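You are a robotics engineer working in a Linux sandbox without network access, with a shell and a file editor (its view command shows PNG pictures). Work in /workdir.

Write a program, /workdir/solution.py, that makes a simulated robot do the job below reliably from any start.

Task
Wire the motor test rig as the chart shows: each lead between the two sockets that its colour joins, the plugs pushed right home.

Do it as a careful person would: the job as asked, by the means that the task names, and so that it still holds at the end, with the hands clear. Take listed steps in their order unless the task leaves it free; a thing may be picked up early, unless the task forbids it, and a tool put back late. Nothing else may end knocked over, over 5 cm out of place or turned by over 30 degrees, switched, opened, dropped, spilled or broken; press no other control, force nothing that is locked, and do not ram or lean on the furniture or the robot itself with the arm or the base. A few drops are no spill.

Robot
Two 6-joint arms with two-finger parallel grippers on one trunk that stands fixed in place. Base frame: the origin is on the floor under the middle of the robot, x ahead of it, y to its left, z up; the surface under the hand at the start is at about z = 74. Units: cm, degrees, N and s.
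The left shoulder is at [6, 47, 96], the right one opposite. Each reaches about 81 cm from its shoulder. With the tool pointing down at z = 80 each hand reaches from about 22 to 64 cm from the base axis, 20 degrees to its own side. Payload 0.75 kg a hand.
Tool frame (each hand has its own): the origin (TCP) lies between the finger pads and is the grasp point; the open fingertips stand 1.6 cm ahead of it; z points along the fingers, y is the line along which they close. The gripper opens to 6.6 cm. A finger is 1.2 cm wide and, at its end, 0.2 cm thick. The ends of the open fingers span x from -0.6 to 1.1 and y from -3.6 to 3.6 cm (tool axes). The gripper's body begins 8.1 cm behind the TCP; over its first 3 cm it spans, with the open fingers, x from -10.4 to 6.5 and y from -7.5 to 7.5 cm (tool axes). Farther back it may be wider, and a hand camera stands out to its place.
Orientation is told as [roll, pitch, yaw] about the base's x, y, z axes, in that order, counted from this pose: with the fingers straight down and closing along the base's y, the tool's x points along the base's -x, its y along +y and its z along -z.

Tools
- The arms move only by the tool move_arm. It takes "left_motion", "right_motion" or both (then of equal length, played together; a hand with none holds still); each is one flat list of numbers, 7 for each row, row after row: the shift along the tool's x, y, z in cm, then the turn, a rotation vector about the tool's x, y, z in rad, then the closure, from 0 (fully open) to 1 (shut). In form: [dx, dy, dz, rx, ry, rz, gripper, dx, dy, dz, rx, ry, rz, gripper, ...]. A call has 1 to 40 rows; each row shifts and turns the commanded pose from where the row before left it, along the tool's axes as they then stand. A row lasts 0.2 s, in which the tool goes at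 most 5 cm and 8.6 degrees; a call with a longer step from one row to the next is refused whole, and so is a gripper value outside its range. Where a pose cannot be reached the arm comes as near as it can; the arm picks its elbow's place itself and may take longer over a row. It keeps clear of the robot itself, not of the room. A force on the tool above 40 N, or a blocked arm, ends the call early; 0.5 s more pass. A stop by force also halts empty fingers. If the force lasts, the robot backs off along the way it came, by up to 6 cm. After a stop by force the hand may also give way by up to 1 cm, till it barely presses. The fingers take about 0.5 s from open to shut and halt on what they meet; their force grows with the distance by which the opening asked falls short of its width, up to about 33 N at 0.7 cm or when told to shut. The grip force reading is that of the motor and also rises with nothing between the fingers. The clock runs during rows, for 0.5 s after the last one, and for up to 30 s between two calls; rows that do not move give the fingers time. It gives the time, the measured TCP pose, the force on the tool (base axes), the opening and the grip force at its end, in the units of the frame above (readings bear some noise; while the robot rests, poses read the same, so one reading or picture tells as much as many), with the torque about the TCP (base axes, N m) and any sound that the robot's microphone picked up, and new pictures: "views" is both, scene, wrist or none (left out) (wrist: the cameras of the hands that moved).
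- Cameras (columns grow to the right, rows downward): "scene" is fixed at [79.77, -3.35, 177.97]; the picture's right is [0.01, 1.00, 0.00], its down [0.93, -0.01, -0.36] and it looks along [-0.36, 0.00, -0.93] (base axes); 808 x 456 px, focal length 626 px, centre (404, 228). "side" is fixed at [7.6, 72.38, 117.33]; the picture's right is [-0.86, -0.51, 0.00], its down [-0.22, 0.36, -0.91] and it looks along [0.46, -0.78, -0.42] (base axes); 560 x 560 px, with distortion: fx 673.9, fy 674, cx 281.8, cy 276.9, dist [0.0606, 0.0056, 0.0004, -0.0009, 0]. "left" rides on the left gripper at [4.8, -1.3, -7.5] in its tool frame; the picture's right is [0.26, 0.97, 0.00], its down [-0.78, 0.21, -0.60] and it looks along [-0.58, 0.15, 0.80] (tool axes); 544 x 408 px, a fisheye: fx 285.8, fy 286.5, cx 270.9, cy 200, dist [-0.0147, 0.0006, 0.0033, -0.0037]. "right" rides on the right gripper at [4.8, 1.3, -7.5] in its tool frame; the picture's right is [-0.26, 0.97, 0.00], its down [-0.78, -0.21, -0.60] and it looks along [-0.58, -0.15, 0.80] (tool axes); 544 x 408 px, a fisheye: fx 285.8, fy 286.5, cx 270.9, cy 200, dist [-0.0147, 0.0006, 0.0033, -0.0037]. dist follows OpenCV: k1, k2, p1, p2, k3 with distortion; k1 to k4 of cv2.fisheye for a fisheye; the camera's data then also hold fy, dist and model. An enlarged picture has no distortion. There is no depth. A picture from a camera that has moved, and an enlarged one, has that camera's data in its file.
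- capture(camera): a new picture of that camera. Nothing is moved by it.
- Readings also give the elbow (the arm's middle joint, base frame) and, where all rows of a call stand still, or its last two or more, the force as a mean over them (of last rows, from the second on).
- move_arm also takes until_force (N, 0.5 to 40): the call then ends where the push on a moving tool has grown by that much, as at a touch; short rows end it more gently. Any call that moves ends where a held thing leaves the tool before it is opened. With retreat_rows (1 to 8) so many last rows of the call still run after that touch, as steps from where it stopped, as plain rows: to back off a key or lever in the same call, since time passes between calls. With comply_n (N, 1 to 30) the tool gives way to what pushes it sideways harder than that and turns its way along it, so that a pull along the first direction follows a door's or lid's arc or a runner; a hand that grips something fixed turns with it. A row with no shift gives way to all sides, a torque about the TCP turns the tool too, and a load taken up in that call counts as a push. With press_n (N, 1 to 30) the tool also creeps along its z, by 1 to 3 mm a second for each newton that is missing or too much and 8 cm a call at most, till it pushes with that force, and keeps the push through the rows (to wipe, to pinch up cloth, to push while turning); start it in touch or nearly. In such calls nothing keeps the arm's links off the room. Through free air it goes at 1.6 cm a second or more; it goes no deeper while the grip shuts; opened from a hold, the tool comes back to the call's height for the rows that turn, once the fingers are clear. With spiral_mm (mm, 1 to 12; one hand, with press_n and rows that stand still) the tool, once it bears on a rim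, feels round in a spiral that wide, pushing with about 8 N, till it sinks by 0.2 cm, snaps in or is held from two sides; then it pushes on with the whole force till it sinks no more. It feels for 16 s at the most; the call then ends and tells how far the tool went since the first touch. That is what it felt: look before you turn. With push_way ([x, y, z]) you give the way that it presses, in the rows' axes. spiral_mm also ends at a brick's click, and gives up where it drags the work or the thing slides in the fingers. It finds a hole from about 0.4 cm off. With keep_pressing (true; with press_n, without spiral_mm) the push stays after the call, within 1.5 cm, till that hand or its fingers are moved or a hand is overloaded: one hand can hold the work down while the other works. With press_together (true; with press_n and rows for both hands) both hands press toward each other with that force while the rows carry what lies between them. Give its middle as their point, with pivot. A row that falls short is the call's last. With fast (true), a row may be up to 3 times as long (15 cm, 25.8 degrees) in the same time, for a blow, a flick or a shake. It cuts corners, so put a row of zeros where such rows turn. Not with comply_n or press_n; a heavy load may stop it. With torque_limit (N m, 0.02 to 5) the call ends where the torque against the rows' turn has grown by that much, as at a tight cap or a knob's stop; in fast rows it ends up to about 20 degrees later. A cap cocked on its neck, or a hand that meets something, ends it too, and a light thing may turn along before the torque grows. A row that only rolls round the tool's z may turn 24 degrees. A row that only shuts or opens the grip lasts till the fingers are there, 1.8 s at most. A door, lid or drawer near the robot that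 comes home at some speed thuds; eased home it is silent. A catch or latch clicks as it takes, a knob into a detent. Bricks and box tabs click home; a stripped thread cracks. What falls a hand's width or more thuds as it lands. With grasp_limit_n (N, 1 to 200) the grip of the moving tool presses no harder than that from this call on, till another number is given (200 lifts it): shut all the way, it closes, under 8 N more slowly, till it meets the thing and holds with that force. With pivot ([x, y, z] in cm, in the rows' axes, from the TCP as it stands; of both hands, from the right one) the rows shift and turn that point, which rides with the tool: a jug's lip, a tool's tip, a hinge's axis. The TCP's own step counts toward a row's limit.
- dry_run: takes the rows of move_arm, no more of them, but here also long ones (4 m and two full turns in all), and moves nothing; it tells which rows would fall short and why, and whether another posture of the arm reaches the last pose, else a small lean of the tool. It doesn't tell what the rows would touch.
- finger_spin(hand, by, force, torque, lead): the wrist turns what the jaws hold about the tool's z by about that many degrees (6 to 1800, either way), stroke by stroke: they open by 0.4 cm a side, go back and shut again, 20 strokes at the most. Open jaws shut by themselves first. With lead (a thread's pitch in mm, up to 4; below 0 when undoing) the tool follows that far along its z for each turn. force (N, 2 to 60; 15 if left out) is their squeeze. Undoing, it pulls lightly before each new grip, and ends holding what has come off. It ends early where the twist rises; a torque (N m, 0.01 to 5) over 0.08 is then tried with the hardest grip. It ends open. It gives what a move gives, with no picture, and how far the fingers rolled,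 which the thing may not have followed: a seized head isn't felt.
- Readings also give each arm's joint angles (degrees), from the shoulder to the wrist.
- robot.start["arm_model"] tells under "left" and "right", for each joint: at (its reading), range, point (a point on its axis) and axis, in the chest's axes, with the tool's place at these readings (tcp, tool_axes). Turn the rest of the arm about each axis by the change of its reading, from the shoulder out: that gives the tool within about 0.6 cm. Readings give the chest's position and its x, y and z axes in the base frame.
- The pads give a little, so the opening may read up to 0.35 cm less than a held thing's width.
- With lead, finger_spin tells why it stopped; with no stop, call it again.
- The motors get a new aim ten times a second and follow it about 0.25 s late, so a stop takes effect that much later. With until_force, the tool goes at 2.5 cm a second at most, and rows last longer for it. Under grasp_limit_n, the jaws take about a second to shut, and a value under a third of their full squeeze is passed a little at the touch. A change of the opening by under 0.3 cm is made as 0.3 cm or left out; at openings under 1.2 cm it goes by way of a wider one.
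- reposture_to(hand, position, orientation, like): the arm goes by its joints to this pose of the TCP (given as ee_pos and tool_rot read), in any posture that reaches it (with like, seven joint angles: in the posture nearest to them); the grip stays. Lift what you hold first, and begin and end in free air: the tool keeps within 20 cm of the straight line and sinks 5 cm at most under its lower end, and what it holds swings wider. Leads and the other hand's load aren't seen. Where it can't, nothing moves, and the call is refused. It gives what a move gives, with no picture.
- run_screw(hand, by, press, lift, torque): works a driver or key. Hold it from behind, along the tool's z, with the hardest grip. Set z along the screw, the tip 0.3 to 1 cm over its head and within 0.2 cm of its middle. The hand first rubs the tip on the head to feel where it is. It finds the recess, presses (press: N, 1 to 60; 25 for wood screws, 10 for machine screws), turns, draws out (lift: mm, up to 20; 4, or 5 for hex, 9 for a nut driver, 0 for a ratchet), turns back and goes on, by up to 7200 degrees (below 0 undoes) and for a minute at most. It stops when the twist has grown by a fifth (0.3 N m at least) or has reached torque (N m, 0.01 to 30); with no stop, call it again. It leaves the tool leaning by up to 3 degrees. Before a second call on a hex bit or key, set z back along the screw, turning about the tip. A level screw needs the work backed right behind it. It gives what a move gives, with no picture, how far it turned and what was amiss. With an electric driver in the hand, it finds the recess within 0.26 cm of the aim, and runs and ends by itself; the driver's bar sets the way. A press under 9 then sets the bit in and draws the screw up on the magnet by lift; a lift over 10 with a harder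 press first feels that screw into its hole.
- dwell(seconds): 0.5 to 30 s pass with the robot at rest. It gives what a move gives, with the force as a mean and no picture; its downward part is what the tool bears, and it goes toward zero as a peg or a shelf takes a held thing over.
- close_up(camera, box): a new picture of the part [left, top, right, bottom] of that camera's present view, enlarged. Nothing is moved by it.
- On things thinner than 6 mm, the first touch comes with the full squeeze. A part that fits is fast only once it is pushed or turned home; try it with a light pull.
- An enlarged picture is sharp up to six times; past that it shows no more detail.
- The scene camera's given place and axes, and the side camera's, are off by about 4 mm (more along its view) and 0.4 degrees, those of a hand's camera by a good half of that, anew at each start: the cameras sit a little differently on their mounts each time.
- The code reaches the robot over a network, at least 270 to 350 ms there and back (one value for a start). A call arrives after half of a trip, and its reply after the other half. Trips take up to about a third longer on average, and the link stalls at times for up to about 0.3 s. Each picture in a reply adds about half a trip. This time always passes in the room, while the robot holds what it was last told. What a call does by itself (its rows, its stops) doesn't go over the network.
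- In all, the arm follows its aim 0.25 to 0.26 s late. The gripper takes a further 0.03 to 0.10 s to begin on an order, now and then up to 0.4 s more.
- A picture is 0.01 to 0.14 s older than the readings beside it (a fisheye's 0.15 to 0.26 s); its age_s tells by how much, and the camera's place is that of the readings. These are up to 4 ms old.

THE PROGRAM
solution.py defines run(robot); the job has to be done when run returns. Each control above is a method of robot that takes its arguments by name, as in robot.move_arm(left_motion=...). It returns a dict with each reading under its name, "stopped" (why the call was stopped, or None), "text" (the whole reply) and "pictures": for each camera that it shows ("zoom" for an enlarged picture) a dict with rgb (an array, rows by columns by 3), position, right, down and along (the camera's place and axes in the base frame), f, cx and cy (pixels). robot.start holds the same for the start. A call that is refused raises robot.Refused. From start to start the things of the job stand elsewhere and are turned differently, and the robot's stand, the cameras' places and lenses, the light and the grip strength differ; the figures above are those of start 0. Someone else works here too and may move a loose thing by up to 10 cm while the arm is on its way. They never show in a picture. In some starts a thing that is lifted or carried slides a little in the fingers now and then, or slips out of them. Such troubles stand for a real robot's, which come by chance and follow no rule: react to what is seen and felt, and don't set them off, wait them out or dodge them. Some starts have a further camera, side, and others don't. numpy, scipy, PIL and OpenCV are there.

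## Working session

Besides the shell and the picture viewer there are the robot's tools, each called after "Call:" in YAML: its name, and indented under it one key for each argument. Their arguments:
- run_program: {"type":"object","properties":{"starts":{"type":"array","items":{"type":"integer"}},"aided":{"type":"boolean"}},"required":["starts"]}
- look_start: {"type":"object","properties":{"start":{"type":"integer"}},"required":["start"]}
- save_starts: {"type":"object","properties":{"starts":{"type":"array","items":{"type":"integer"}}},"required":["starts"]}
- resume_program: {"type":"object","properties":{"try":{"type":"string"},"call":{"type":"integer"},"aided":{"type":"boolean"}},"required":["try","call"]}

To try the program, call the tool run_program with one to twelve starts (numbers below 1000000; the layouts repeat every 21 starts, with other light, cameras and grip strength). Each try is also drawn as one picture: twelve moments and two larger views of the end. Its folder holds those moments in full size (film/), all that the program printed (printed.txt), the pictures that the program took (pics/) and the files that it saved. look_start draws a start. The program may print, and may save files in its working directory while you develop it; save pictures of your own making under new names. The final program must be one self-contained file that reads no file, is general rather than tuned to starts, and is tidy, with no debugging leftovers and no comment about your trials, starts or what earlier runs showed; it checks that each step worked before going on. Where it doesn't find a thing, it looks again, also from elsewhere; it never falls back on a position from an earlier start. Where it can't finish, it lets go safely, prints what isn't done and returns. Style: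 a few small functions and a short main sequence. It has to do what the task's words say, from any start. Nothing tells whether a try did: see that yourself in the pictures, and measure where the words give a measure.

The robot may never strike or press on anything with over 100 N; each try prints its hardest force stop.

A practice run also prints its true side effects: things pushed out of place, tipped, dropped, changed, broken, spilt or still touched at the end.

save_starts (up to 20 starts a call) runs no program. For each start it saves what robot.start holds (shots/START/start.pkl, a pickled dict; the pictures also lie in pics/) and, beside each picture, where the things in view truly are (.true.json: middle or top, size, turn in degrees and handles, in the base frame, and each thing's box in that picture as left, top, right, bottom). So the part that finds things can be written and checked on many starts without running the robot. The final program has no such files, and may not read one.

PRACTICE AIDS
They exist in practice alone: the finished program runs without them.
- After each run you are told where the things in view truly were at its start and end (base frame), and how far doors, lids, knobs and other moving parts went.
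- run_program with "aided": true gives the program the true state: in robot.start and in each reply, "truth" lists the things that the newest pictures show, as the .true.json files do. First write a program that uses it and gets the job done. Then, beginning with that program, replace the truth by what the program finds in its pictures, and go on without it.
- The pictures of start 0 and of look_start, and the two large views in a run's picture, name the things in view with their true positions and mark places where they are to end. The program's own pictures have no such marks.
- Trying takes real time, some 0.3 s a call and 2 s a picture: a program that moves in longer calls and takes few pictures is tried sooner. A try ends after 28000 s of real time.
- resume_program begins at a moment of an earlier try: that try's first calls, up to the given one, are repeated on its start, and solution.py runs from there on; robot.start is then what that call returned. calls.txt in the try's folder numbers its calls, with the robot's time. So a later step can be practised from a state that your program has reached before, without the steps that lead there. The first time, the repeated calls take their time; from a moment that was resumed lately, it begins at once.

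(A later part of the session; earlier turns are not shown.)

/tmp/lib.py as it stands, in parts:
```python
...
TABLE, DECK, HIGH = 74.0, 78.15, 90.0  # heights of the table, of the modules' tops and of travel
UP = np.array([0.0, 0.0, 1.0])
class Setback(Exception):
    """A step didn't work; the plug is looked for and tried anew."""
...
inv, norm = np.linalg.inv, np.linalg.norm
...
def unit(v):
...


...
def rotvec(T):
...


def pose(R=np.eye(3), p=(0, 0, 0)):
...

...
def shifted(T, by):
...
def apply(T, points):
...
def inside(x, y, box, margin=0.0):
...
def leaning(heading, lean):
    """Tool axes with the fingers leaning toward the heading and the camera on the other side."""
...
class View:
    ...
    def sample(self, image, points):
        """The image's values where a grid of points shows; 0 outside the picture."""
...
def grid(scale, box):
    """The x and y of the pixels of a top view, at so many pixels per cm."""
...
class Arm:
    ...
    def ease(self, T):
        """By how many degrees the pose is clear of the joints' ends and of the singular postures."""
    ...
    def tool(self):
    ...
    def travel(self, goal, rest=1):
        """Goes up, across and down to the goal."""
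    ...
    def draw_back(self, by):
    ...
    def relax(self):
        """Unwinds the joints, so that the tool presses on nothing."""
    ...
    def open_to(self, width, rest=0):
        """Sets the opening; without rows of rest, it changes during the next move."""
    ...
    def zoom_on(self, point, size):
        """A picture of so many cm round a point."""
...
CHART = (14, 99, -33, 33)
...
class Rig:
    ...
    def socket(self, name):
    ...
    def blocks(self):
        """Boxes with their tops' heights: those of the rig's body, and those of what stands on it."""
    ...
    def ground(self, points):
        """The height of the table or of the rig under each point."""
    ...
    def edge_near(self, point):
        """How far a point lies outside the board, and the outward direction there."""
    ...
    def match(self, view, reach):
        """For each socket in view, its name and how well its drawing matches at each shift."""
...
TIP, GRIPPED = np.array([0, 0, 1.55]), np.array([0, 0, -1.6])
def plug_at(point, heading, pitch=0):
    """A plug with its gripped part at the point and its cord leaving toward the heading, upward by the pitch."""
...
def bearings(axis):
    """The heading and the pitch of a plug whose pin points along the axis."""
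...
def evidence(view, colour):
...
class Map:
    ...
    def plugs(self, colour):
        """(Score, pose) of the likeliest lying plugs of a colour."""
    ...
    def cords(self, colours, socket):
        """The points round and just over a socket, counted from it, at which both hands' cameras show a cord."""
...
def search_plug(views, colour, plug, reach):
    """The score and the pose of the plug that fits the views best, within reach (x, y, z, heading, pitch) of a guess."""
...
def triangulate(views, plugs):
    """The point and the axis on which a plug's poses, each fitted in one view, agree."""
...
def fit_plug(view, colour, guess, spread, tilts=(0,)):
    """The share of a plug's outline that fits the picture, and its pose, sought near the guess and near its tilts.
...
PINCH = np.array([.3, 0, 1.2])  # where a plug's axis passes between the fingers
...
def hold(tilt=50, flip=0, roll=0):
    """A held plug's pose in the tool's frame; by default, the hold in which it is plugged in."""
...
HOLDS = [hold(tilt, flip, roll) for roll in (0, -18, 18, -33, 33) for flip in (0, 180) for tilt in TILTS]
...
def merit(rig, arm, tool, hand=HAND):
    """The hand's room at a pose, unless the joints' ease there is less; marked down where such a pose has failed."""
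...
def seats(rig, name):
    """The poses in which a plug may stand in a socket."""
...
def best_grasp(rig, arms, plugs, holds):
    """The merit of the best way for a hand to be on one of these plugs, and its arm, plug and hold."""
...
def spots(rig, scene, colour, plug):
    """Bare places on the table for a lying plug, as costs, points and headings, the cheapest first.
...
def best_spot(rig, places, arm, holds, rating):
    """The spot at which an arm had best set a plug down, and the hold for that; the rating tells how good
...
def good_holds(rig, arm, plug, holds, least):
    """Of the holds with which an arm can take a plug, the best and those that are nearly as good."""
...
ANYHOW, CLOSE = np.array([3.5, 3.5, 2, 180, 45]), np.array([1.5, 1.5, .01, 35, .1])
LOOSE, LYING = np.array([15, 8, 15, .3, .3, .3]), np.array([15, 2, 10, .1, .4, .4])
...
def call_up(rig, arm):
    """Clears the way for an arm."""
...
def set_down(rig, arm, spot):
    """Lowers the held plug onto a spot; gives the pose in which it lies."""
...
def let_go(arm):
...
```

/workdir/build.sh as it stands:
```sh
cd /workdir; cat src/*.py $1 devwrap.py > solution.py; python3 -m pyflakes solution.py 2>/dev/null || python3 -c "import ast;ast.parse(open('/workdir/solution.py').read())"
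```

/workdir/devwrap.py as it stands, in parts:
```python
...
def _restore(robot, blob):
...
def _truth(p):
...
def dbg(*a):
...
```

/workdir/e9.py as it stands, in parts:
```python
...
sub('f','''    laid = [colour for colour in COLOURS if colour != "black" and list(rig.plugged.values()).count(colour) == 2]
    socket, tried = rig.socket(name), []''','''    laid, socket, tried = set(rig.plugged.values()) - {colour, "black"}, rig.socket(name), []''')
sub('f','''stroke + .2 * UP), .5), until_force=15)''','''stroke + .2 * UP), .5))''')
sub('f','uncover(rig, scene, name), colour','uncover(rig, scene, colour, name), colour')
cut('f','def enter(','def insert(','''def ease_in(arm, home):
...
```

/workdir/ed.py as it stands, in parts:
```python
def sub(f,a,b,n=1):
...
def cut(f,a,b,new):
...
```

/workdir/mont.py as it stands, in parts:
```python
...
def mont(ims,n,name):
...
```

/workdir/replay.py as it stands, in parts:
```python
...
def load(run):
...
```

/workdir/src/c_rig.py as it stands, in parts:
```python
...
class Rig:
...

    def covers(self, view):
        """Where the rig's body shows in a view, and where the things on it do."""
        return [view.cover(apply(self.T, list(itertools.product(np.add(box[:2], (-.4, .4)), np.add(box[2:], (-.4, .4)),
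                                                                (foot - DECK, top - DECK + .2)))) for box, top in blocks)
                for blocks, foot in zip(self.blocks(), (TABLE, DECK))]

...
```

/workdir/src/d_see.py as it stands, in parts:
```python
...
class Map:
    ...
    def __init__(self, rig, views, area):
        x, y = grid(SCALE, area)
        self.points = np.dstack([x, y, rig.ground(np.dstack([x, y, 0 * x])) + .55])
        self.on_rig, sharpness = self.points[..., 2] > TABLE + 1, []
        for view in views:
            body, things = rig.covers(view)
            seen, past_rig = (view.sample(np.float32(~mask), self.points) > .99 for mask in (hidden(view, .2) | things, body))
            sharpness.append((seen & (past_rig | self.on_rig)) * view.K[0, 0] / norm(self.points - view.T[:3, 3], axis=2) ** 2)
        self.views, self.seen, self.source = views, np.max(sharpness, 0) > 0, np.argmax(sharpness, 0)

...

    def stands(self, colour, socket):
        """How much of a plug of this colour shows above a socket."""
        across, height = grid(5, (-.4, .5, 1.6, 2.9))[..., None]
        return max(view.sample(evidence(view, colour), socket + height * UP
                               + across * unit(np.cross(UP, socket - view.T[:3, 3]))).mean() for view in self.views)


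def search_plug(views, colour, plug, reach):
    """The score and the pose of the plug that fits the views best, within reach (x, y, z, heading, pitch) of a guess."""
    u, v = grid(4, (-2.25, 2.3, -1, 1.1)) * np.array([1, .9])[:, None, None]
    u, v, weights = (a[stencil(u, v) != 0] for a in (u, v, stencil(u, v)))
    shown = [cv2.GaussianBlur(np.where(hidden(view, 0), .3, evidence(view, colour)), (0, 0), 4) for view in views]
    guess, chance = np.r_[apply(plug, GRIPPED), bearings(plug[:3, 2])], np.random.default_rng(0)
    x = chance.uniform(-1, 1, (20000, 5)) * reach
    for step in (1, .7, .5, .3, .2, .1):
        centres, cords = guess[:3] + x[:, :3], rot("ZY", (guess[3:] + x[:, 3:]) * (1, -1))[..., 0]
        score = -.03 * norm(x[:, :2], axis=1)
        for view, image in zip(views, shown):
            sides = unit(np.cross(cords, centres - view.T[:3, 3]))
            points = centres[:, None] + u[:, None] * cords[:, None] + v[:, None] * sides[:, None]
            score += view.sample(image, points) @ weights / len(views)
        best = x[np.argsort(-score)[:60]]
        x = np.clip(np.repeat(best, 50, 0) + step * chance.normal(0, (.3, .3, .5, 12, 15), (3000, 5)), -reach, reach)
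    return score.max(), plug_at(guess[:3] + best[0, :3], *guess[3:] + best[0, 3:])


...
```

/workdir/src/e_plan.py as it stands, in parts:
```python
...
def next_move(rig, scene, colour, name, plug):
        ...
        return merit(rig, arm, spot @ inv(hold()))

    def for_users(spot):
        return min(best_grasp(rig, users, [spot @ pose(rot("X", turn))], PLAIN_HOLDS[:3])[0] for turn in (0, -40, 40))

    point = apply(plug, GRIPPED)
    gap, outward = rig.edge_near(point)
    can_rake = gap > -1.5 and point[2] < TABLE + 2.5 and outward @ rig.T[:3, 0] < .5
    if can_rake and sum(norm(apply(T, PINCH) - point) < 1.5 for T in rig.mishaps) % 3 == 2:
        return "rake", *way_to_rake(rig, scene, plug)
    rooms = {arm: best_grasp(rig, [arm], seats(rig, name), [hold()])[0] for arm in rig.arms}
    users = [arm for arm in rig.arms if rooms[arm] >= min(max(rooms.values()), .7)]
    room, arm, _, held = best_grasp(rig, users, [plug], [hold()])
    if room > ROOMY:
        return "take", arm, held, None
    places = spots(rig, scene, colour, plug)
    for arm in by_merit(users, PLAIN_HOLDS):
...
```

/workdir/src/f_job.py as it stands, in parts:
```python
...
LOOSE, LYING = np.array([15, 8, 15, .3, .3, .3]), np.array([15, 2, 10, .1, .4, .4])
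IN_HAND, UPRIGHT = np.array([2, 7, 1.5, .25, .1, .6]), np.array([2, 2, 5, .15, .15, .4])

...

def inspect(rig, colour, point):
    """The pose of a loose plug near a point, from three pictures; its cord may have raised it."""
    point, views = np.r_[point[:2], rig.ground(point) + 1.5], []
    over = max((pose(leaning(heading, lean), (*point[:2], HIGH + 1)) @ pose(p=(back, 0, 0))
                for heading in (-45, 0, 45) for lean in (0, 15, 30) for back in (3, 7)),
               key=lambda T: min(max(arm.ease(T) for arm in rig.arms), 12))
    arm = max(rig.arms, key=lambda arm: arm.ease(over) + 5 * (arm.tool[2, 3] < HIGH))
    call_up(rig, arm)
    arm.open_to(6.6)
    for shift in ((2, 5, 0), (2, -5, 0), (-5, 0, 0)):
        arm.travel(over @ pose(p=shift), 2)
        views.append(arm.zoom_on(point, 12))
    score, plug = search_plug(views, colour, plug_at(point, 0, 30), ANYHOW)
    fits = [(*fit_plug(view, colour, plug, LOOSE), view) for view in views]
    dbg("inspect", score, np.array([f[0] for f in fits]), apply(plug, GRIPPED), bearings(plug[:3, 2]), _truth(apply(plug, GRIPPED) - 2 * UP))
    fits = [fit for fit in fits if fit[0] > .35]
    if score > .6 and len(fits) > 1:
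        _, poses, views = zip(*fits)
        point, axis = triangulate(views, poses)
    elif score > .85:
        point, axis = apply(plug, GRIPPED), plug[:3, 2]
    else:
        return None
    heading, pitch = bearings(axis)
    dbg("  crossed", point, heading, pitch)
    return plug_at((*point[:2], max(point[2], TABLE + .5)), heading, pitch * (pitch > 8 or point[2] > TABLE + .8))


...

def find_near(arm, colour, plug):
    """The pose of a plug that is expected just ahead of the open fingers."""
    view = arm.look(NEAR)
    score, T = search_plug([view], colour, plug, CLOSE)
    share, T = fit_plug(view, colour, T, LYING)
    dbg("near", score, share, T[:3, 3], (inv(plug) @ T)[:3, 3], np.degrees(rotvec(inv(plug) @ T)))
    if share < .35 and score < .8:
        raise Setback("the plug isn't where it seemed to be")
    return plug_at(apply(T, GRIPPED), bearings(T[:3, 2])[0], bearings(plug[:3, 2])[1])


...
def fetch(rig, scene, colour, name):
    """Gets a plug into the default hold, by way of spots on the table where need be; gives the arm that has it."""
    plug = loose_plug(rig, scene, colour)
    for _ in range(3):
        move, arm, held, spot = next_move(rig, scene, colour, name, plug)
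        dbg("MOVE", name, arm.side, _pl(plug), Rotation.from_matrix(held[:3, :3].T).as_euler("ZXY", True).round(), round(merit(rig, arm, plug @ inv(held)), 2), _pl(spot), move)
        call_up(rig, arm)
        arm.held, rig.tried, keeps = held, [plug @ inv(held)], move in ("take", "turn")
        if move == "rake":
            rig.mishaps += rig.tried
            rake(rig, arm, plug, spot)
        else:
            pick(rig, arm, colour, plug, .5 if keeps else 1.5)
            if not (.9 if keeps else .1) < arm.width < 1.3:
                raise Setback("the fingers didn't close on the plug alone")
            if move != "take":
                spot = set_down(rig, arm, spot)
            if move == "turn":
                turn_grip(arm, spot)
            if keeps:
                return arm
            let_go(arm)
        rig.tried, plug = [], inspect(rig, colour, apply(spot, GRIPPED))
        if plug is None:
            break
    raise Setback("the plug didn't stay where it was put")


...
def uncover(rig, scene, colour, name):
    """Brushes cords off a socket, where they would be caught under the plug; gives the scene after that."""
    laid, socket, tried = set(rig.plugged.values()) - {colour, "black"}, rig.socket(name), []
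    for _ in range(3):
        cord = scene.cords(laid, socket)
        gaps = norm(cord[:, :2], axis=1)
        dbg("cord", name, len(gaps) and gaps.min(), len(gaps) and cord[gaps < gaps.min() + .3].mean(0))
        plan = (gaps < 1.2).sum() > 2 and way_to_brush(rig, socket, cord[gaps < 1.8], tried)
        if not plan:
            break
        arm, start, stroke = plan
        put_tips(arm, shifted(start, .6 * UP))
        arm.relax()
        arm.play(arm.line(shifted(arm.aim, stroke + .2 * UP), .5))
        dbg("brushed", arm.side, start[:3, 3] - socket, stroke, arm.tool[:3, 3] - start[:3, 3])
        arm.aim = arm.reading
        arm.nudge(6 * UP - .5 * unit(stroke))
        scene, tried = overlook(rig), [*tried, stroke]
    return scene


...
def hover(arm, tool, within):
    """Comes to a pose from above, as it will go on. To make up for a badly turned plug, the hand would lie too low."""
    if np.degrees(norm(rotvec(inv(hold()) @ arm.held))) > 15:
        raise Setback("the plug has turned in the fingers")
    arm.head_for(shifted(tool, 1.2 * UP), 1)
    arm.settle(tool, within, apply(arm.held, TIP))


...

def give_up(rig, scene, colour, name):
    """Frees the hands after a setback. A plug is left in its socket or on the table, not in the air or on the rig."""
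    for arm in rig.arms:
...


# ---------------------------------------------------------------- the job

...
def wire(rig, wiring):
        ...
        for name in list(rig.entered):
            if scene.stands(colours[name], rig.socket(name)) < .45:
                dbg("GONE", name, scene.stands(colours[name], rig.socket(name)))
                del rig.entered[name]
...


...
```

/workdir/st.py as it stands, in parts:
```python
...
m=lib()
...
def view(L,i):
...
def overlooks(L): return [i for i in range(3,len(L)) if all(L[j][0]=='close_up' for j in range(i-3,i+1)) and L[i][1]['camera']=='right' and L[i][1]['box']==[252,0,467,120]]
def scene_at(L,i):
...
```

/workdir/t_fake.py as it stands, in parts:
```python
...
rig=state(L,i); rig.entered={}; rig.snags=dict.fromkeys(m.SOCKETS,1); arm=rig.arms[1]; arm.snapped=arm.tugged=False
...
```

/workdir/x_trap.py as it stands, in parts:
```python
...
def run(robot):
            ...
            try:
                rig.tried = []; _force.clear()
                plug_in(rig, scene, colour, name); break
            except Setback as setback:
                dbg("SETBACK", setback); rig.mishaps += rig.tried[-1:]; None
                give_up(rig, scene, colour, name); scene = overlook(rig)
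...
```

```bash
cd /workdir && cat ed.py && python3 - <<'E'
from ed import *
cut('f','def inspect(rig','def find_near',
'''def is_loose(rig, point):
    """Whether something at this point can be a loose plug, rather than a part of the rig or of the chart."""
    x, y, _ = apply(inv(rig.T), point)
    return not inside(x, y, CHART, -3) and not any(inside(x, y, box, .4) for box, _ in rig.blocks()[1])


def inspect(rig, colour, point):
    """How clearly three pictures show a loose plug near a point, and its pose; its cord may have raised it."""
    point, views = np.r_[point[:2], rig.ground(point) + 1.5], []
    over = max((pose(leaning(heading, lean), (*point[:2], HIGH + 1)) @ pose(p=(back + lean / 4, 0, 0))
                for heading in (-45, 0, 45) for lean in (0, 15, 30) for back in (3, 7)),
               key=lambda T: min(max(arm.ease(T) for arm in rig.arms), 12))
    arm = max(rig.arms, key=lambda arm: arm.ease(over) + 5 * (arm.tool[2, 3] < HIGH))
    call_up(rig, arm)
    arm.open_to(6.6)
    for shift in ((2, 5, 0), (2, -5, 0), (-5, 0, 0)):
        arm.travel(over @ pose(p=shift), 2)
        views.append(arm.zoom_on(point, 12))
    score, plug = search_plug(views, colour, plug_at(point, 0, 30), ANYHOW)
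    shares, poses = zip(*(fit_plug(view, colour, plug, LOOSE) for view in views))
    dbg("inspect", score, np.array(shares), apply(plug, GRIPPED), bearings(plug[:3, 2]), _truth(apply(plug, GRIPPED) - 2 * UP))
    fits = [(view, T) for view, T, share in zip(views, poses, shares) if share > .35]
    point, axis = triangulate(*zip(*fits)) if len(fits) > 1 else (apply(plug, GRIPPED), plug[:3, 2])
    clarity = max(sum(sorted(shares)[1:]), 2 * (score > (.6 if len(fits) > 1 else .85))) * is_loose(rig, point)
    heading, pitch = bearings(axis)
    dbg("  crossed", clarity, point, heading, pitch)
    pitch *= pitch > 8 or point[2] > TABLE + .8
    return clarity, plug_at((*point[:2], max(point[2], TABLE + .5)), heading, pitch)


def loose_plug(rig, scene, colour):
    """The pose of a plug that isn't home yet; of two, the one nearer to the rig, which the other would drag against it."""
    found = [(score, apply(plug, GRIPPED)) for score, plug in scene.plugs(colour)]
    dbg("plugs", colour, *[f"{s:.2f}{np.round(p, 1)}" for s, p in found[:3]])
    count = 2 - list(rig.plugged.values()).count(colour)
    likely = [point for score, point in found[:count] if score > min(found[0][0] - .25, .6)]
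    others, doubtful = [T[:3, 3] for T in rig.mishaps[-1:]] + [point for _, point in found[len(likely):]], []
    for point in sorted(likely, key=lambda point: rig.edge_near(point)[0]) + others:
        clarity, plug = inspect(rig, colour, point)
        if clarity > CLEAR:
            return plug
        if clarity > FAINT:
            doubtful.append((clarity - .1 * rig.failures_near(apply(plug, GRIPPED)), plug))
    if not doubtful:
        raise Setback("no plug is in sight")
    return max(doubtful, key=first)[1]


''')
sub('f','''IN_HAND, UPRIGHT =''','''FAINT, CLEAR = 1, 1.25  # how clearly a plug has to show to be tried for want of a better one, and at once
IN_HAND, UPRIGHT =''')
sub('f','''        rig.tried, plug = [], inspect(rig, colour, apply(spot, GRIPPED))
        if plug is None:
            break''','''        rig.tried = []
        clarity, plug = inspect(rig, colour, apply(spot, GRIPPED))
        if clarity < CLEAR:
            break''')
sub('e','''sum(norm(apply(T, PINCH) - point) < 1.5 for T in rig.mishaps) % 3 == 2''','''rig.failures_near(point) % 3 == 2''')
sub('c','''    def covers(self, view):''','''    def failures_near(self, point):
        return sum(norm(T[:3, 3] + 1.2 * T[:3, 2] - point) < 1.5 for T in self.mishaps)

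    def covers(self, view):''')
sub('f','''    laid, socket, tried = set(rig.plugged.values()) - {colour, "black"}, rig.socket(name), []
    for _ in range(3):
        cord = scene.cords(laid, socket)''','''    socket, tried = rig.socket(name), []
    for _ in range(3):
        cord = scene.cords({"yellow", "green", "blue"} - {colour}, socket)  # red and black don't stand out from the rig''')
sub('f','''    if np.degrees(norm(rotvec(inv(hold()) @ arm.held))) > 15:''','''    if not 28 < np.degrees(np.arccos(-tool[2, 2])) < 65:''')
cut('d','    def stands(self','def search_plug','''    def is_bare(self, colour, name):
        """Whether a socket shows in full, with nothing of this colour standing above it."""
        socket, (across, height) = self.rig.socket(name), grid(5, (-.4, .5, 1.6, 2.9))[..., None]
        stands = max(view.sample(evidence(view, colour), socket + height * UP
                                 + across * unit(np.cross(UP, socket - view.T[:3, 3]))).mean() for view in self.views)
        return stands < .45 and any(np.max(dict(self.rig.match(view, 3)).get(name, 0)) > .88 for view in self.views)


''')
sub('d','''        self.views, self.seen, self.source = views, np.max(sharpness, 0) > 0, np.argmax(sharpness, 0)''','''        self.rig, self.views, self.seen, self.source = rig, views, np.max(sharpness, 0) > 0, np.argmax(sharpness, 0)''')
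sub('f','''            if scene.stands(colours[name], rig.socket(name)) < .45:
                dbg("GONE", name, scene.stands(colours[name], rig.socket(name)))''','''            if scene.is_bare(colours[name], name):
                dbg("GONE", name)''')
cut('f','def give_up(','# ---------------------------------------------------------------- the job','''def put_aside(rig, scene, colour, arm):
    """Brings the held plug down on the table; tilted, if the hand has no room to lay it flat."""
    places = spots(rig, scene, colour, arm.plug)
    for holds in ([arm.held], [hold()], HOLDS):
        spot, held = best_spot(rig, places, arm, holds, lambda _: 1)
        if spot is not None:
            arm.held = held
            arm.draw_back(5)
            set_down(rig, arm, spot)
            return


def give_up(rig, scene, colour, name):
    """Frees the hands after a setback. A plug is left in its socket or on the table, not in the air or on the rig."""
    for arm in rig.arms:
        if arm.grip == 1:
            arm.relax()
            if name not in rig.entered and arm.width > .2 and apply(arm.tool, PINCH)[2] > TABLE + 3:
                with contextlib.suppress(Setback):
                    put_aside(rig, scene, colour, arm)
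            let_go(arm)


''')
E
sh build.sh; python3 t_fake.py 2>&1 | tail -3; cat resume.py; cat x_trap.py; cat x_again.py
```

```text
def sub(f,a,b,n=1):
    f='/workdir/'+(f if '.' in f else {'a':'src/a_base.py','b':'src/b_arm.py','c':'src/c_rig.py','d':'src/d_see.py','e':'src/e_plan.py','f':'src/f_job.py'}[f])
    s=open(f).read(); assert s.count(a)>=1,(f,a); open(f,'w').write(s.replace(a,b) if n==0 else s.replace(a,b,n))
def cut(f,a,b,new):
    f='/workdir/'+(f if '.' in f else {'a':'src/a_base.py','b':'src/b_arm.py','c':'src/c_rig.py','d':'src/d_see.py','e':'src/e_plan.py','f':'src/f_job.py'}[f])
    s=open(f).read(); i=s.index(a); j=s.index(b,i) if b else len(s); open(f,'w').write(s[:i]+new+s[j:])
regrasp 1 1.04 [-0.04  0.02 -0.93] 
  bear 14 [ 53.81 -27.8   75.87] [0 0 2] False 
mended False
# usage: resume.py RUN CALL 'python statements using rig, arms'
import sys,os
from replay import *
run,call,code=sys.argv[1],int(sys.argv[2]),sys.argv[3]
L=pickle.load(open(f'runs/{run}/log.pkl','rb'))
open('/tmp/res.py','w').write(f"\n\ndef run(robot):\n    rig = _restore(robot, {L[call][2]['_state']!r})\n    arms = rig.arms\n"+''.join('    '+l+'\n' for l in code.split('\n')))
os.system('sh build.sh /tmp/res.py')

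# ---- experiment: forced traps
_force = {}
def _cords(rig, scene, name):
    P = scene.cords([c for c in ('blue', 'green', 'yellow') if list(rig.plugged.values()).count(c) == 2], rig.socket(name))
    if len(P) > 2: return np.sort(norm(P[:, :2], axis=1))[2], None
def run(robot):
    arms = [Arm(robot, side) for side in ("left", "right")]
    rig = retried(survey, robot, arms); rig.tried_once = {}
    todo = [('blue', 'MOTOR +'), ('blue', 'SPEED WIPER')]; spare = ['yellow', 'yellow', 'red', 'red']; green = [('green', 'METER COM'), ('green', 'SPEED LOW')]
    while True:
        scene = overlook(rig); c = None
        if not todo:
            opts = [(_cords(rig, scene, n), n) for n in SOCKETS if n not in rig.entered and not rig.tried_once.get(n)]
            opts = [(c[0] if c else 9, n, c) for c, n in opts if best_grasp(rig, rig.arms, seats(rig, n), [hold()])[0] > .45]
            r, name, c = min(opts, key=first)
            if r < 1.2 and spare:
                colour = spare.pop(0); rig.tried_once[name] = 1
                dbg('TARGET', name, c)
            elif green and len(_robot.log) < 350 and not any(n in rig.entered for _, n in green): todo, green, c = green, [], None
            else: return
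        if todo: colour, name = todo.pop(0)
        for attempt in range(2):
            try:
                rig.tried = []; _force.clear()
                plug_in(rig, scene, colour, name); break
            except Setback as setback:
                dbg("SETBACK", setback); rig.mishaps += rig.tried[-1:]; None
                give_up(rig, scene, colour, name); scene = overlook(rig)
        if len(_robot.log) > 480: return

_wire = wire
def wire(rig, wiring):
    _wire(rig, wiring)
    dbg("ALLIN")
    rig.arms[0].tugged = True
    mend(rig)
    retried(overlook, rig)
```

```bash
cd /workdir && python3 - <<'E'
from ed import *
sub('c','norm(T[:3, 3] + 1.2 * T[:3, 2] - point)','norm(apply(T, PINCH) - point)')
E
cat > resume2.py <<'E'
# usage: resume2.py 'python statements using rig, arms' RUN:CALL ...   (state is chosen by the nearest time)
import sys,os
from replay import *
S=[]
for spec in sys.argv[2:]:
    run,call=spec.split(':'); L=pickle.load(open(f'runs/{run}/log.pkl','rb')); r=L[int(call)][2]
    j=max(k for k in range(int(call)+1) if 'left_ee_pos' in L[k][2])
    S.append((L[j][2]['t'],r['_state'])); print(spec,L[int(call)][0],L[j][2]['t'])
W=dict(red=('SUPPLY +','SWITCH IN'),yellow=('SWITCH OUT','METER A'),green=('METER COM','SPEED LOW'),blue=('MOTOR +','SPEED WIPER'),black=('MOTOR -','SUPPLY -'))
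open('/tmp/res.py','w').write(f"\n\n_S={S!r}\n_W={W!r}\ndef run(robot):\n    rig = _restore(robot, min(_S, key=lambda s: abs(s[0] - robot.start['t']))[1])\n    arms = rig.arms\n"+''.join('    '+l+'\n' for l in sys.argv[1].split('\n')))
os.system('sh build.sh /tmp/res.py')
E
python3 resume2.py 'wire(rig, {c: _W[c] for c in (["yellow"] if len(rig.plugged) < 3 else ["yellow", "blue", "black"])})' 038_start102:180 038_start108:586; sed -n 178,184p runs/038_start102/calls.txt | cut -c1-120;  sed -n 584,590p runs/038_start108/calls.txt | cut -c1-120
```

```text
038_start102:180 move_arm 352.4
038_start108:586 move_arm 1069.2
178 345.8 s move_arm
179 347.7 s move_arm
180 352.4 s move_arm
181 352.8 s close_up
182 353.4 s close_up
183 354.1 s close_up
184 354.6 s close_up
584 1063.4 s move_arm
585 1065.2 s move_arm
586 1069.2 s move_arm
587 1069.6 s close_up
588 1070.0 s close_up
589 1070.5 s close_up
590 1071.0 s close_up
```

Call:
resume_program:
  try: "038_start102"
  call: 180
  aided: true

```text
start 102: the program ran to its end; ended at 672 s after 163 calls; force stops 0; side effects: none; picture: runs/039_start102/film.png
truly, at the start (base frame, cm): red lead middle [44.6, 25.4, 74.2]; red plug middle [35.8, 31.2, 74.6], turned -125.0 degrees; red plug middle [33.4, 27.7, 74.6], turned -125.0 degrees; yellow lead middle [57.9, 14.6, 74.2]; yellow plug middle [49.0, 21.5, 74.6], turned -117.0 degrees; yellow plug middle [47.1, 17.7, 74.6], turned -117.0 degrees; green lead middle [43.8, 8.3, 74.2]; green plug middle [32.8, 10.6, 74.6], turned -91.0 degrees; green plug middle [32.7, 6.4, 74.6], turned -91.0 degrees; blue lead middle [41.0, -25.5, 74.2]; blue plug middle [32.8, -17.5, 74.6], turned -103.0 degrees; blue plug middle [31.9, -21.6, 74.6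], turned -103.0 degrees; black lead middle [51.6, -38.4, 74.2]; black plug middle [42.8, -31.4, 74.6], turned -118.0 degrees; black plug middle [40.9, -35.1, 74.6], turned -118.0 degrees
truly, at the end (base frame, cm): red lead middle [44.6, 25.4, 74.2]; red plug middle [35.8, 31.2, 74.6], turned -125.0 degrees; red plug middle [33.4, 27.7, 74.6], turned -125.0 degrees; yellow lead middle [46.9, -8.6, 80.9]; yellow plug middle [54.0, -15.0, 79.3], turned -106.0 degrees; yellow plug middle [44.6, -4.4, 79.3], turned -108.0 degrees; green lead middle [43.6, 8.2, 74.3]; green plug middle [32.7, 10.6, 74.6], turned -92.0 degrees; green plug middle [32.6, 6.4, 74.6], turned -88.0 degrees; blue lead middle [41.0, -25.6, 74.2]; blue plug middle [32.8, -17.5, 74.6], turned -103.0 degrees; blue plug middle [31.9, -21.6, 74.6], turned -104.0 degrees; black lead middle [51.6, -38.4, 74.2]; black plug middle [42.8, -31.4, 74.6], turned -118.0 degrees; black plug middle [40.9, -35.1, 74.6], turned -118.0 degrees
```

Call:
resume_program:
  try: "038_start108"
  call: 586
  aided: true

```text
start 108: the program ran to its end; ended at 3154 s after 1014 calls; force stops 0; side effects: none; picture: runs/040_start108/film.png
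truly, at the start (base frame, cm): red lead middle [61.9, 30.9, 74.2]; red plug middle [52.1, 35.9, 74.6], turned -111.0 degrees; red plug middle [50.5, 32.0, 74.6], turned -104.0 degrees; yellow lead middle [45.7, 22.4, 74.2]; yellow plug middle [35.1, 17.9, 74.6], turned -56.0 degrees; yellow plug middle [37.7, 14.7, 74.6], turned -56.0 degrees; green lead middle [54.1, 24.1, 74.3]; green plug middle [43.2, 22.2, 74.6], turned -67.0 degrees; green plug middle [44.5, 18.0, 74.6], turned -68.0 degrees; blue lead middle [61.4, -27.0, 74.2]; blue plug middle [52.5, -24.9, 74.6], turned -77.0 degrees; blue plug middle [53.4, -29.0, 74.6], turned -77.0 degrees; black lead middle [56.5, -46.5, 74.2]; black plug middle [48.6, -38.6, 74.6], turned -124.0 degrees; black plug middle [46.2, -42.1, 74.6], turned -124.0 degrees
truly, at the end (base frame, cm): red lead middle [61.9, 30.9, 74.2]; red plug middle [52.1, 35.9, 74.6], turned -111.0 degrees; red plug middle [50.5, 32.0, 74.6], turned -104.0 degrees; yellow lead middle [48.3, -1.5, 81.6]; yellow plug middle [54.0, -10.0, 79.3], turned -153.0 degrees; yellow plug middle [44.6, 0.6, 79.3], turned -102.0 degrees; green lead middle [49.9, 4.9, 79.7]; green plug middle [42.1, 11.7, 75.3], turned 19.0 degrees; green plug middle [45.4, 13.1, 74.8], turned 38.0 degrees; blue lead middle [50.1, -16.6, 81.7]; blue plug middle [54.0, -14.2, 79.3], turned -64.0 degrees; blue plug middle [44.6, -11.6, 79.3], turned -97.0 degrees; black lead middle [47.5, -11.5, 81.7]; black plug middle [54.0, -17.8, 79.3], turned -32.0 degrees; black plug middle [36.3, -3.6, 74.6], turned -110.0 degrees
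EXC ^^^^^^^^^^^^^^^^^^^^^^^^^^^^^^^^^^^^^^^^^^^^^^^^^^^
  File "solution.py", line 1419, in wire
    raise Setback("no plug is home in " + ", ".join(left))
<run_path>.Setback: no plug is home in SUPPLY -
```

```bash
cd /workdir; sh build.sh; ls -la --time-style=full-iso runs/039_start102 runs/040_start108 | grep -E "notes|calls"; grep -v -E "settle|bear" runs/039_start102/notes.txt | cut -c1-140 | head -30; echo; grep -E "MOVE|SETB|DONE|PULL|grip|GONE|raked|brushed|seat|gap|side" runs/040_start108/notes.txt | cut -c1-150
```

```text
-rw-r--r--   1 agent agent    7043 1970-01-01 00:00:00.000000000 +0000 calls.txt
-rw-r--r--   1 agent agent    3928 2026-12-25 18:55:36.894920850 +0000 notes.txt
-rw-r--r--   1 agent agent   35095 1970-01-01 00:00:00.000000000 +0000 calls.txt
-rw-r--r--   1 agent agent   26044 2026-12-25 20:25:15.110533583 +0000 notes.txt
[4] cord METER A 0 0
[4] plugs yellow 0.50[53.9 -8.6 78.7] 0.50[53.8 -2.5 78.7] 0.47[55.   1.2 78.7]
[10] inspect 0.51 [0.49 0.35 0.51] [53.52 -8.61 79.88] [126.38  26.79] T[51.6, -12.8, 77.2]/41
[10]   crossed 1.0 [53.57 -8.51 79.97] 104.23 17.95
[17] inspect 0.22 [0.48 0.6  0.62] [ 51.56 -12.79  78.04] [61.82 32.64] T[51.6, -12.8, 77.2]/41
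[17]   crossed 1.22 [ 51.54 -12.83  77.85] 68.33 47.17
[24] inspect 0.54 [0.38 0.44 0.43] [53.25 -1.19 79.27] [139.5   41.24] T[44.6, -4.4, 79.3]/0
[24]   crossed 0.87 [53.51 -1.56 78.85] 134.42 46.35
[30] inspect 0.49 [0.4  0.54 0.28] [54.19  2.77 78.59] [-179.81   31.81] T[44.6, -4.4, 79.3]/0
[30]   crossed 0.94 [54.54  2.27 78.23] 143.44 39.98
[37] inspect 0.62 [0.39 0.32 0.26] [ 57.12 -22.42  78.5 ] [71.2   2.49] T[51.6, -12.8, 77.2]/41
[37]   crossed 0.0 [ 57.12 -22.42  78.5 ] 71.2 2.49
[44] inspect 0.46 [0.28 0.18 0.48] [61.41  4.04 73.97] [-146.45   75.  ] T[44.6, -4.4, 79.3]/0
[44]   crossed 0.76 [61.41  4.04 73.97] -146.45 75.0
[51] inspect 0.43 [0.26 0.43 0.22] [ 57.21 -22.52  77.5 ] [ 68.19 -15.  ] T[51.6, -12.8, 77.2]/41
[51]   crossed 0.0 [ 57.21 -22.52  77.5 ] 68.19 -15.0
[58] inspect 0.52 [0.29 0.32 0.28] [59.99  4.39 75.02] [176.1  -6.1] T[44.6, -4.4, 79.3]/0
[58]   crossed 0.61 [59.99  4.39 75.02] 176.1 -6.1
[64] inspect 0.34 [0.34 0.38 0.46] [55.57  4.32 74.6 ] [-12.43 -15.  ] T[44.6, -4.4, 79.3]/0
[64]   crossed 0.84 [55.47  4.34 74.95] -11.49 -32.43
[64] MOVE METER A right (51.1,-13.8,76.7)@68 [ -0.   0. -95.] 1.08 (34.9,-14.6,74.5)@45 lay out
[69] near 0.65 0.52 [ 51.15 -13.93  76.5 ] [-0.06 -0.05  0.18] [-0.18  0.04  5.18]
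[76] grip 0.5 [-0.56 -0.01  0.58] T[51.7, -12.8, 77.1]/45
[89] inspect 1.13 [0.92 0.84 0.75] [ 36.22 -12.85  75.01] [45.66  4.82] T[36.1, -13.0, 74.8]/75
[89]   crossed 2 [ 36.24 -12.82  75.02] 47.32 11.91
[89] MOVE METER A right (35.2,-14.0,74.7)@47 [ -0.   0. -80.] 1.53 (32.6,-27.0,74.5)@75 turn
[95] near 1.14 0.75 [ 35.14 -13.95  74.67] [-0.02  0.04  0.01] [-0.54 -0.17  0.89]
[102] grip 1.03 [-0.13 -0.04  0.12] T[36.0, -13.0, 74.8]/76
[109] turned 1.12 [0.02 0.01 0.31] [-1.09  0.32 -1.32] T[33.0, -26.2, 74.7]/91
[110] regrip 1.04 T[33.1, -25.9, 74.7]/85

[24] MOVE SUPPLY - right (59.3,-22.6,76.4)@155 [  18.    0. -125.] -0.03 (58.2,-24.9,76.4)@155 rake
[30] raked [-1.59 -1.58 -1.39] T[57.2, -25.4, 74.8]/98
[37] MOVE SUPPLY - right (56.4,-28.6,74.6)@96 [ 18.   0. -95.] 1.52 (44.2,-37.0,74.5)@60 lay out
[46] grip 1.09 [ 0.04 -0.15  0.03] T[56.9, -26.8, 74.6]/90
[58] MOVE SUPPLY - right (45.7,-36.8,74.5)@89 [ -0.   0. -80.] 1.53 (47.6,-40.1,74.5)@75 turn
[69] grip 1.02 [-0.15  0.08  0.05] T[46.2, -35.3, 74.6]/90
[78] regrip 1.02 T[48.1, -38.8, 74.7]/87
[82] seat SUPPLY - 0.84 80.0
[84] side [-2.01  2.21  3.05] 0.69
[131] gap SUPPLY_- black 0.68 0.32 [54.12  2.17 78.12] [ 0.02 -0.15  0.25] [0.39 0.03 0.  ] 0.22 T[54.0, 2.8, 79.5]/0
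[144] gap SUPPLY_- black 0.72 0.34 [54.12  2.17 78.12] [ 0.04 -0.1   0.21] [0.41 0.05 0.  ] 0.19 T[54.0, 2.8, 79.5]/0
[164] gap SUPPLY_- black 0.69 0.3 [54.12  2.17 78.12] [ 0.03 -0.13  0.19] [0.34 0.03 0.  ] 0.17 T[54.0, 2.8, 79.5]/1
[170] PULLED -4.28 1.02 T[58.2, 2.3, 84.7]/7
[170] SETBACK the plug stops short of home
[189] MOVE SUPPLY - right (56.7,-22.9,74.8)@-152 [180.   0.  70.] 0.63 (34.6,-1.8,74.5)@-30 lay out
[198] grip 1.02 [-0.28 -0.13  0.29] T[55.9, -22.3, 74.7]/90
[211] MOVE SUPPLY - right (35.7,-3.7,74.5)@-47 [-18.   0. -95.] 1.16 (34.9,-1.5,74.5)@-45 lay out
[221] grip 1.06 [ 0.16  0.29 -0.01] T[36.6, -3.9, 74.7]/90
[235] MOVE SUPPLY - right (35.2,-4.2,74.1)@-23 [162.   0.  70.] 1.16 (34.9,-1.5,74.5)@-45 lay out
[245] grip 1.09 [ 0.02  0.08 -0.13] T[36.1, -3.9, 74.6]/90
[259] SETBACK the plug didn't stay where it was put
[270] MOVE SUPPLY - right (35.1,-3.7,74.3)@-24 [-18.   0. -95.] 1.11 (34.9,-1.5,74.5)@-45 lay out
[280] grip 1.06 [ 0.15  0.21 -0.14] T[36.1, -3.7, 74.6]/89
[294] MOVE SUPPLY - right (35.1,-3.7,74.2)@-24 [162.   0.  70.] 1.09 (34.9,-1.5,74.5)@-45 lay out
[304] grip 1.09 [ 0.06  0.03 -0.13] T[36.1, -3.6, 74.6]/90
[318] MOVE SUPPLY - right (35.1,-4.0,74.2)@-25 [-18.   0. -95.] 0.62 (34.9,-1.5,74.5)@-45 lay out
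[328] grip 1.09 [ 0.14  0.2  -0.2 ] T[36.1, -3.9, 74.6]/90
[341] SETBACK the plug didn't stay where it was put
[352] MOVE SUPPLY - right (35.1,-3.8,74.7)@-17 [ -18.    0. -110.] 1.52 (34.9,-1.5,74.5)@-45 lay out
[360] grip 1.02 [-0.    0.17 -0.22] T[36.3, -3.8, 74.6]/90
[374] MOVE SUPPLY - right (35.3,-3.3,74.5)@-21 [-18.   0. -95.] 0.91 (34.9,-1.5,74.5)@-45 lay out
[384] grip 1.09 [ 0.07  0.31 -0.01] T[36.5, -3.1, 74.6]/89
[398] MOVE SUPPLY - right (35.3,-3.9,74.2)@-18 [-18.   0. -95.] 0.62 (34.9,-1.5,74.5)@-45 lay out
[408] grip 1.06 [ 0.12  0.22 -0.11] T[36.3, -3.6, 74.6]/90
[421] SETBACK the plug didn't stay where it was put
[432] MOVE SUPPLY - right (35.1,-3.7,74.7)@-18 [ -18.    0. -110.] 1.52 (34.9,-1.5,74.5)@-45 lay out
[440] grip 1.09 [-0.09  0.13 -0.21] T[36.2, -3.8, 74.6]/90
[453] MOVE SUPPLY - right (35.3,-3.7,74.2)@-20 [-18.   0. -95.] 0.61 (34.9,-1.5,74.5)@-45 lay out
[462] grip 1.09 [ 0.16  0.19 -0.2 ] T[36.4, -3.6, 74.6]/90
[475] MOVE SUPPLY - right (35.3,-3.7,74.2)@-18 [162.   0.  70.] 1.11 (34.9,-1.5,74.5)@-45 lay out
[485] grip 1.09 [ 0.02  0.09 -0.07] T[36.3, -3.6, 74.6]/90
[499] SETBACK the plug didn't stay where it was put
[510] MOVE SUPPLY - right (35.4,-2.9,74.7)@-23 [ -18.    0. -110.] 1.52 (34.9,-1.5,74.5)@-45 lay out
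[519] grip 1.09 [0.04 0.11 0.15] T[36.3, -3.0, 74.6]/90
[520] SETBACK stopped in row 6 (right hand): the held thing left the tool; the commanded pose is now the measured one
[534] MOVE SUPPLY - right (36.3,-6.3,74.8)@8 [ -0.   0. -95.] 1.52 (34.9,-1.5,74.5)@-45 lay out
[543] grip 1.02 [-0.5  -0.09  0.03] T[37.5, -6.1, 74.7]/87
[558] MOVE SUPPLY - right (35.2,-3.9,74.2)@-20 [-18.   0. -95.] 0.62 (34.9,-1.5,74.5)@-45 lay out
[566] grip 1.09 [ 0.18  0.18 -0.21] T[36.2, -3.9, 74.6]/90
[579] MOVE SUPPLY - right (35.3,-3.7,74.2)@-19 [162.   0.  70.] 1.06 (34.9,-1.5,74.5)@-45 lay out
[589] grip 1.06 [ 0.14  0.17 -0.13] T[36.2, -3.4, 74.6]/90
[603] SETBACK the plug didn't stay where it was put
[614] MOVE SUPPLY - right (35.3,-3.5,74.6)@-20 [-18.   0. -95.] 1.13 (34.9,-1.5,74.5)@-45 lay out
[624] grip 1.09 [-0.17  0.17 -0.19] T[36.3, -3.6, 74.6]/91
[638] MOVE SUPPLY - right (35.4,-3.6,74.2)@-20 [162.   0.  70.] 1.01 (34.9,-1.5,74.5)@-45 lay out
[648] grip 1.06 [ 0.12  0.18 -0.12] T[36.3, -3.4, 74.6]/90
[662] MOVE SUPPLY - right (35.2,-3.9,74.2)@-19 [162.   0.  70.] 1.03 (34.9,-1.5,74.5)@-45 lay out
[673] grip 1.06 [ 0.11 -0.02 -0.02] T[36.2, -3.8, 74.6]/90
[688] SETBACK the plug didn't stay where it was put
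[699] MOVE SUPPLY - right (35.3,-3.7,74.5)@-21 [-18.   0. -95.] 0.91 (34.9,-1.5,74.5)@-45 lay out
[707] grip 1.09 [ 0.05  0.26 -0.2 ] T[36.4, -3.6, 74.6]/90
[720] MOVE SUPPLY - right (35.3,-3.8,74.2)@-19 [-18.   0. -95.] 0.63 (34.9,-1.5,74.5)@-45 lay out
[730] grip 1.09 [ 0.13  0.2  -0.12] T[36.4, -3.5, 74.6]/90
[743] MOVE SUPPLY - right (35.3,-3.8,74.2)@-18 [162.   0.  70.] 1.05 (34.9,-1.5,74.5)@-45 lay out
[753] grip 1.09 [ 0.11  0.17 -0.07] T[36.3, -3.6, 74.6]/90
[766] SETBACK the plug didn't stay where it was put
[777] MOVE SUPPLY - right (35.3,-3.1,74.8)@-23 [-18.   0. -95.] 1.33 (34.9,-1.5,74.5)@-45 lay out
[787] grip 1.02 [-0.21  0.22 -0.01] T[36.4, -3.2, 74.6]/90
[801] MOVE SUPPLY - right (35.3,-3.8,74.2)@-19 [162.   0.  70.] 1.11 (34.9,-1.5,74.5)@-45 lay out
[811] grip 1.09 [ 0.03 -0.01 -0.22] T[36.2, -3.8, 74.6]/90
[825] MOVE SUPPLY - right (35.4,-3.6,74.2)@-20 [162.   0.  70.] 1.06 (34.9,-1.5,74.5)@-45 lay out
[835] grip 1.06 [ 0.13  0.06 -0.08] T[36.3, -3.4, 74.6]/90
[848] SETBACK the plug didn't stay where it was put
[859] MOVE SUPPLY - right (35.2,-3.5,74.6)@-19 [-18.   0. -95.] 1.11 (34.9,-1.5,74.5)@-45 lay out
[868] grip 1.09 [-0.25  0.17 -0.02] T[36.2, -3.6, 74.6]/91
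[882] MOVE SUPPLY - right (35.3,-3.5,74.3)@-20 [-18.   0. -95.] 0.67 (34.9,-1.5,74.5)@-45 lay out
[891] grip 1.06 [ 0.17  0.24 -0.31] T[36.4, -3.3, 74.6]/90
[905] MOVE SUPPLY - right (35.3,-3.7,74.2)@-19 [162.   0.  70.] 1.0 (34.9,-1.5,74.5)@-45 lay out
[915] grip 1.09 [ 0.02  0.19 -0.15] T[36.4, -3.4, 74.6]/90
[928] SETBACK the plug didn't stay where it was put
[939] MOVE SUPPLY - right (35.2,-3.4,74.8)@-21 [-18.   0. -95.] 1.14 (34.9,-1.5,74.5)@-45 lay out
[949] grip 1.09 [-0.09  0.12 -0.12] T[36.3, -3.6, 74.6]/90
[962] MOVE SUPPLY - right (35.7,-3.3,74.3)@-34 [-18.   0. -95.] 0.7 (34.9,-1.5,74.5)@-45 lay out
[970] grip 1.06 [ 0.09  0.19 -0.13] T[36.7, -3.3, 74.6]/90
[984] MOVE SUPPLY - right (35.2,-3.7,74.2)@-20 [162.   0.  70.] 1.04 (34.9,-1.5,74.5)@-45 lay out
[994] grip 1.09 [ 0.06  0.1  -0.05] T[36.2, -3.6, 74.6]/90
[1009] SETBACK the plug didn't stay where it was put
```

```bash
cd /workdir && cat > t_loop.py <<'E'
from st import *
L=load('runs/040_start108')
ov=overlooks(L); print(ov[:6])
i=[o for o in ov if o<270][-1]
rig,sc=scene_at(L,i)
plug=m.plug_at((36.3,-4.0,74.6),-22)
name='SUPPLY -'
for arm in rig.arms:
    print(arm.side,'seat',m.best_grasp(rig,[arm],m.seats(rig,name),[m.hold()])[0],'plain',[round(m.merit(rig,arm,plug@m.inv(h)),2) for h in m.PLAIN_HOLDS])
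places=m.spots(rig,sc,'black',plug); print(len(places))
arm=rig.arms[1]
holds=m.good_holds(rig,arm,plug,m.PLAIN_HOLDS,m.ROOMY); print(len(holds))
n=0
for cost,place,h in places:
    spot=m.plug_at(place,h); t=m.merit(rig,arm,spot@m.inv(m.hold())); 
    r=[round(m.merit(rig,arm,m.shifted(spot,.4*m.UP)@m.inv(x)),2) for x in m.PLAIN_HOLDS]
    if t>m.ROOMY:
        n+=1
        if n<12: print(round(cost,2),place,h,round(t,2),r)
print(n, len(rig.mishaps))
ims=[cv2.resize(v.rgb,(720,400)) for v in sc.views]; mont(ims,2,'v/m.png')
E
python3 t_loop.py
```

```text
[4, 183, 264, 346, 426, 504]
left seat 1.51556649635399 plain [np.float64(-3.43), np.float64(-3.54), np.float64(0.47), np.float64(-3.78), np.float64(1.52), np.float64(1.52), np.float64(1.14)]
right seat 0.6248171901755156 plain [np.float64(0.33), np.float64(-0.2), np.float64(1.52), np.float64(-1.93), np.float64(1.52), np.float64(1.52), np.float64(1.14)]
2622
4
1.43 [ 36.   -26.6   74.55] 15 0.84 [np.float64(1.53), np.float64(1.53), np.float64(1.41), np.float64(0.84), np.float64(-3.46), np.float64(-6.19), np.float64(-7.33)]
1.6 [ 36.   -23.6   74.55] 0 0.5 [np.float64(1.53), np.float64(1.53), np.float64(1.52), np.float64(0.5), np.float64(0.53), np.float64(0.46), np.float64(-3.88)]
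1.7 [36.   -8.6  74.55] -90 0.72 [np.float64(0.46), np.float64(0.44), np.float64(1.32), np.float64(0.72), np.float64(1.34), np.float64(-3.44), np.float64(-3.99)]
1.76 [ 36.   -26.6   74.55] 0 1.52 [np.float64(1.53), np.float64(1.53), np.float64(1.5), np.float64(1.52), np.float64(0.22), np.float64(-3.09), np.float64(-4.62)]
1.77 [ 36.   -11.6   74.55] -75 1.08 [np.float64(0.22), np.float64(0.13), np.float64(0.79), np.float64(1.13), np.float64(1.52), np.float64(1.31), np.float64(-3.29)]
1.89 [ 36.   -29.6   74.55] 15 1.52 [np.float64(1.53), np.float64(1.53), np.float64(1.2), np.float64(1.52), np.float64(-3.75), np.float64(-7.38), np.float64(-8.09)]
1.89 [ 39.   -32.6   74.55] 30 1.47 [np.float64(1.53), np.float64(1.53), np.float64(1.34), np.float64(1.47), np.float64(-3.94), np.float64(-8.68), np.float64(-9.08)]
1.91 [ 42.   -35.6   74.55] 60 1.09 [np.float64(1.53), np.float64(1.53), np.float64(1.52), np.float64(1.09), np.float64(0.72), np.float64(0.6), np.float64(0.03)]
1.93 [ 36.   -23.6   74.55] -15 1.52 [np.float64(1.53), np.float64(1.53), np.float64(1.52), np.float64(1.52), np.float64(1.25), np.float64(1.2), np.float64(1.04)]
2.02 [ 36.   -20.6   74.55] -30 1.01 [np.float64(1.53), np.float64(1.17), np.float64(1.52), np.float64(1.06), np.float64(1.52), np.float64(1.53), np.float64(1.52)]
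2.04 [ 39.   -29.6   74.55] 15 1.52 [np.float64(1.53), np.float64(1.53), np.float64(1.51), np.float64(1.52), np.float64(-3.61), np.float64(-7.52), np.float64(-8.47)]
749 4
```

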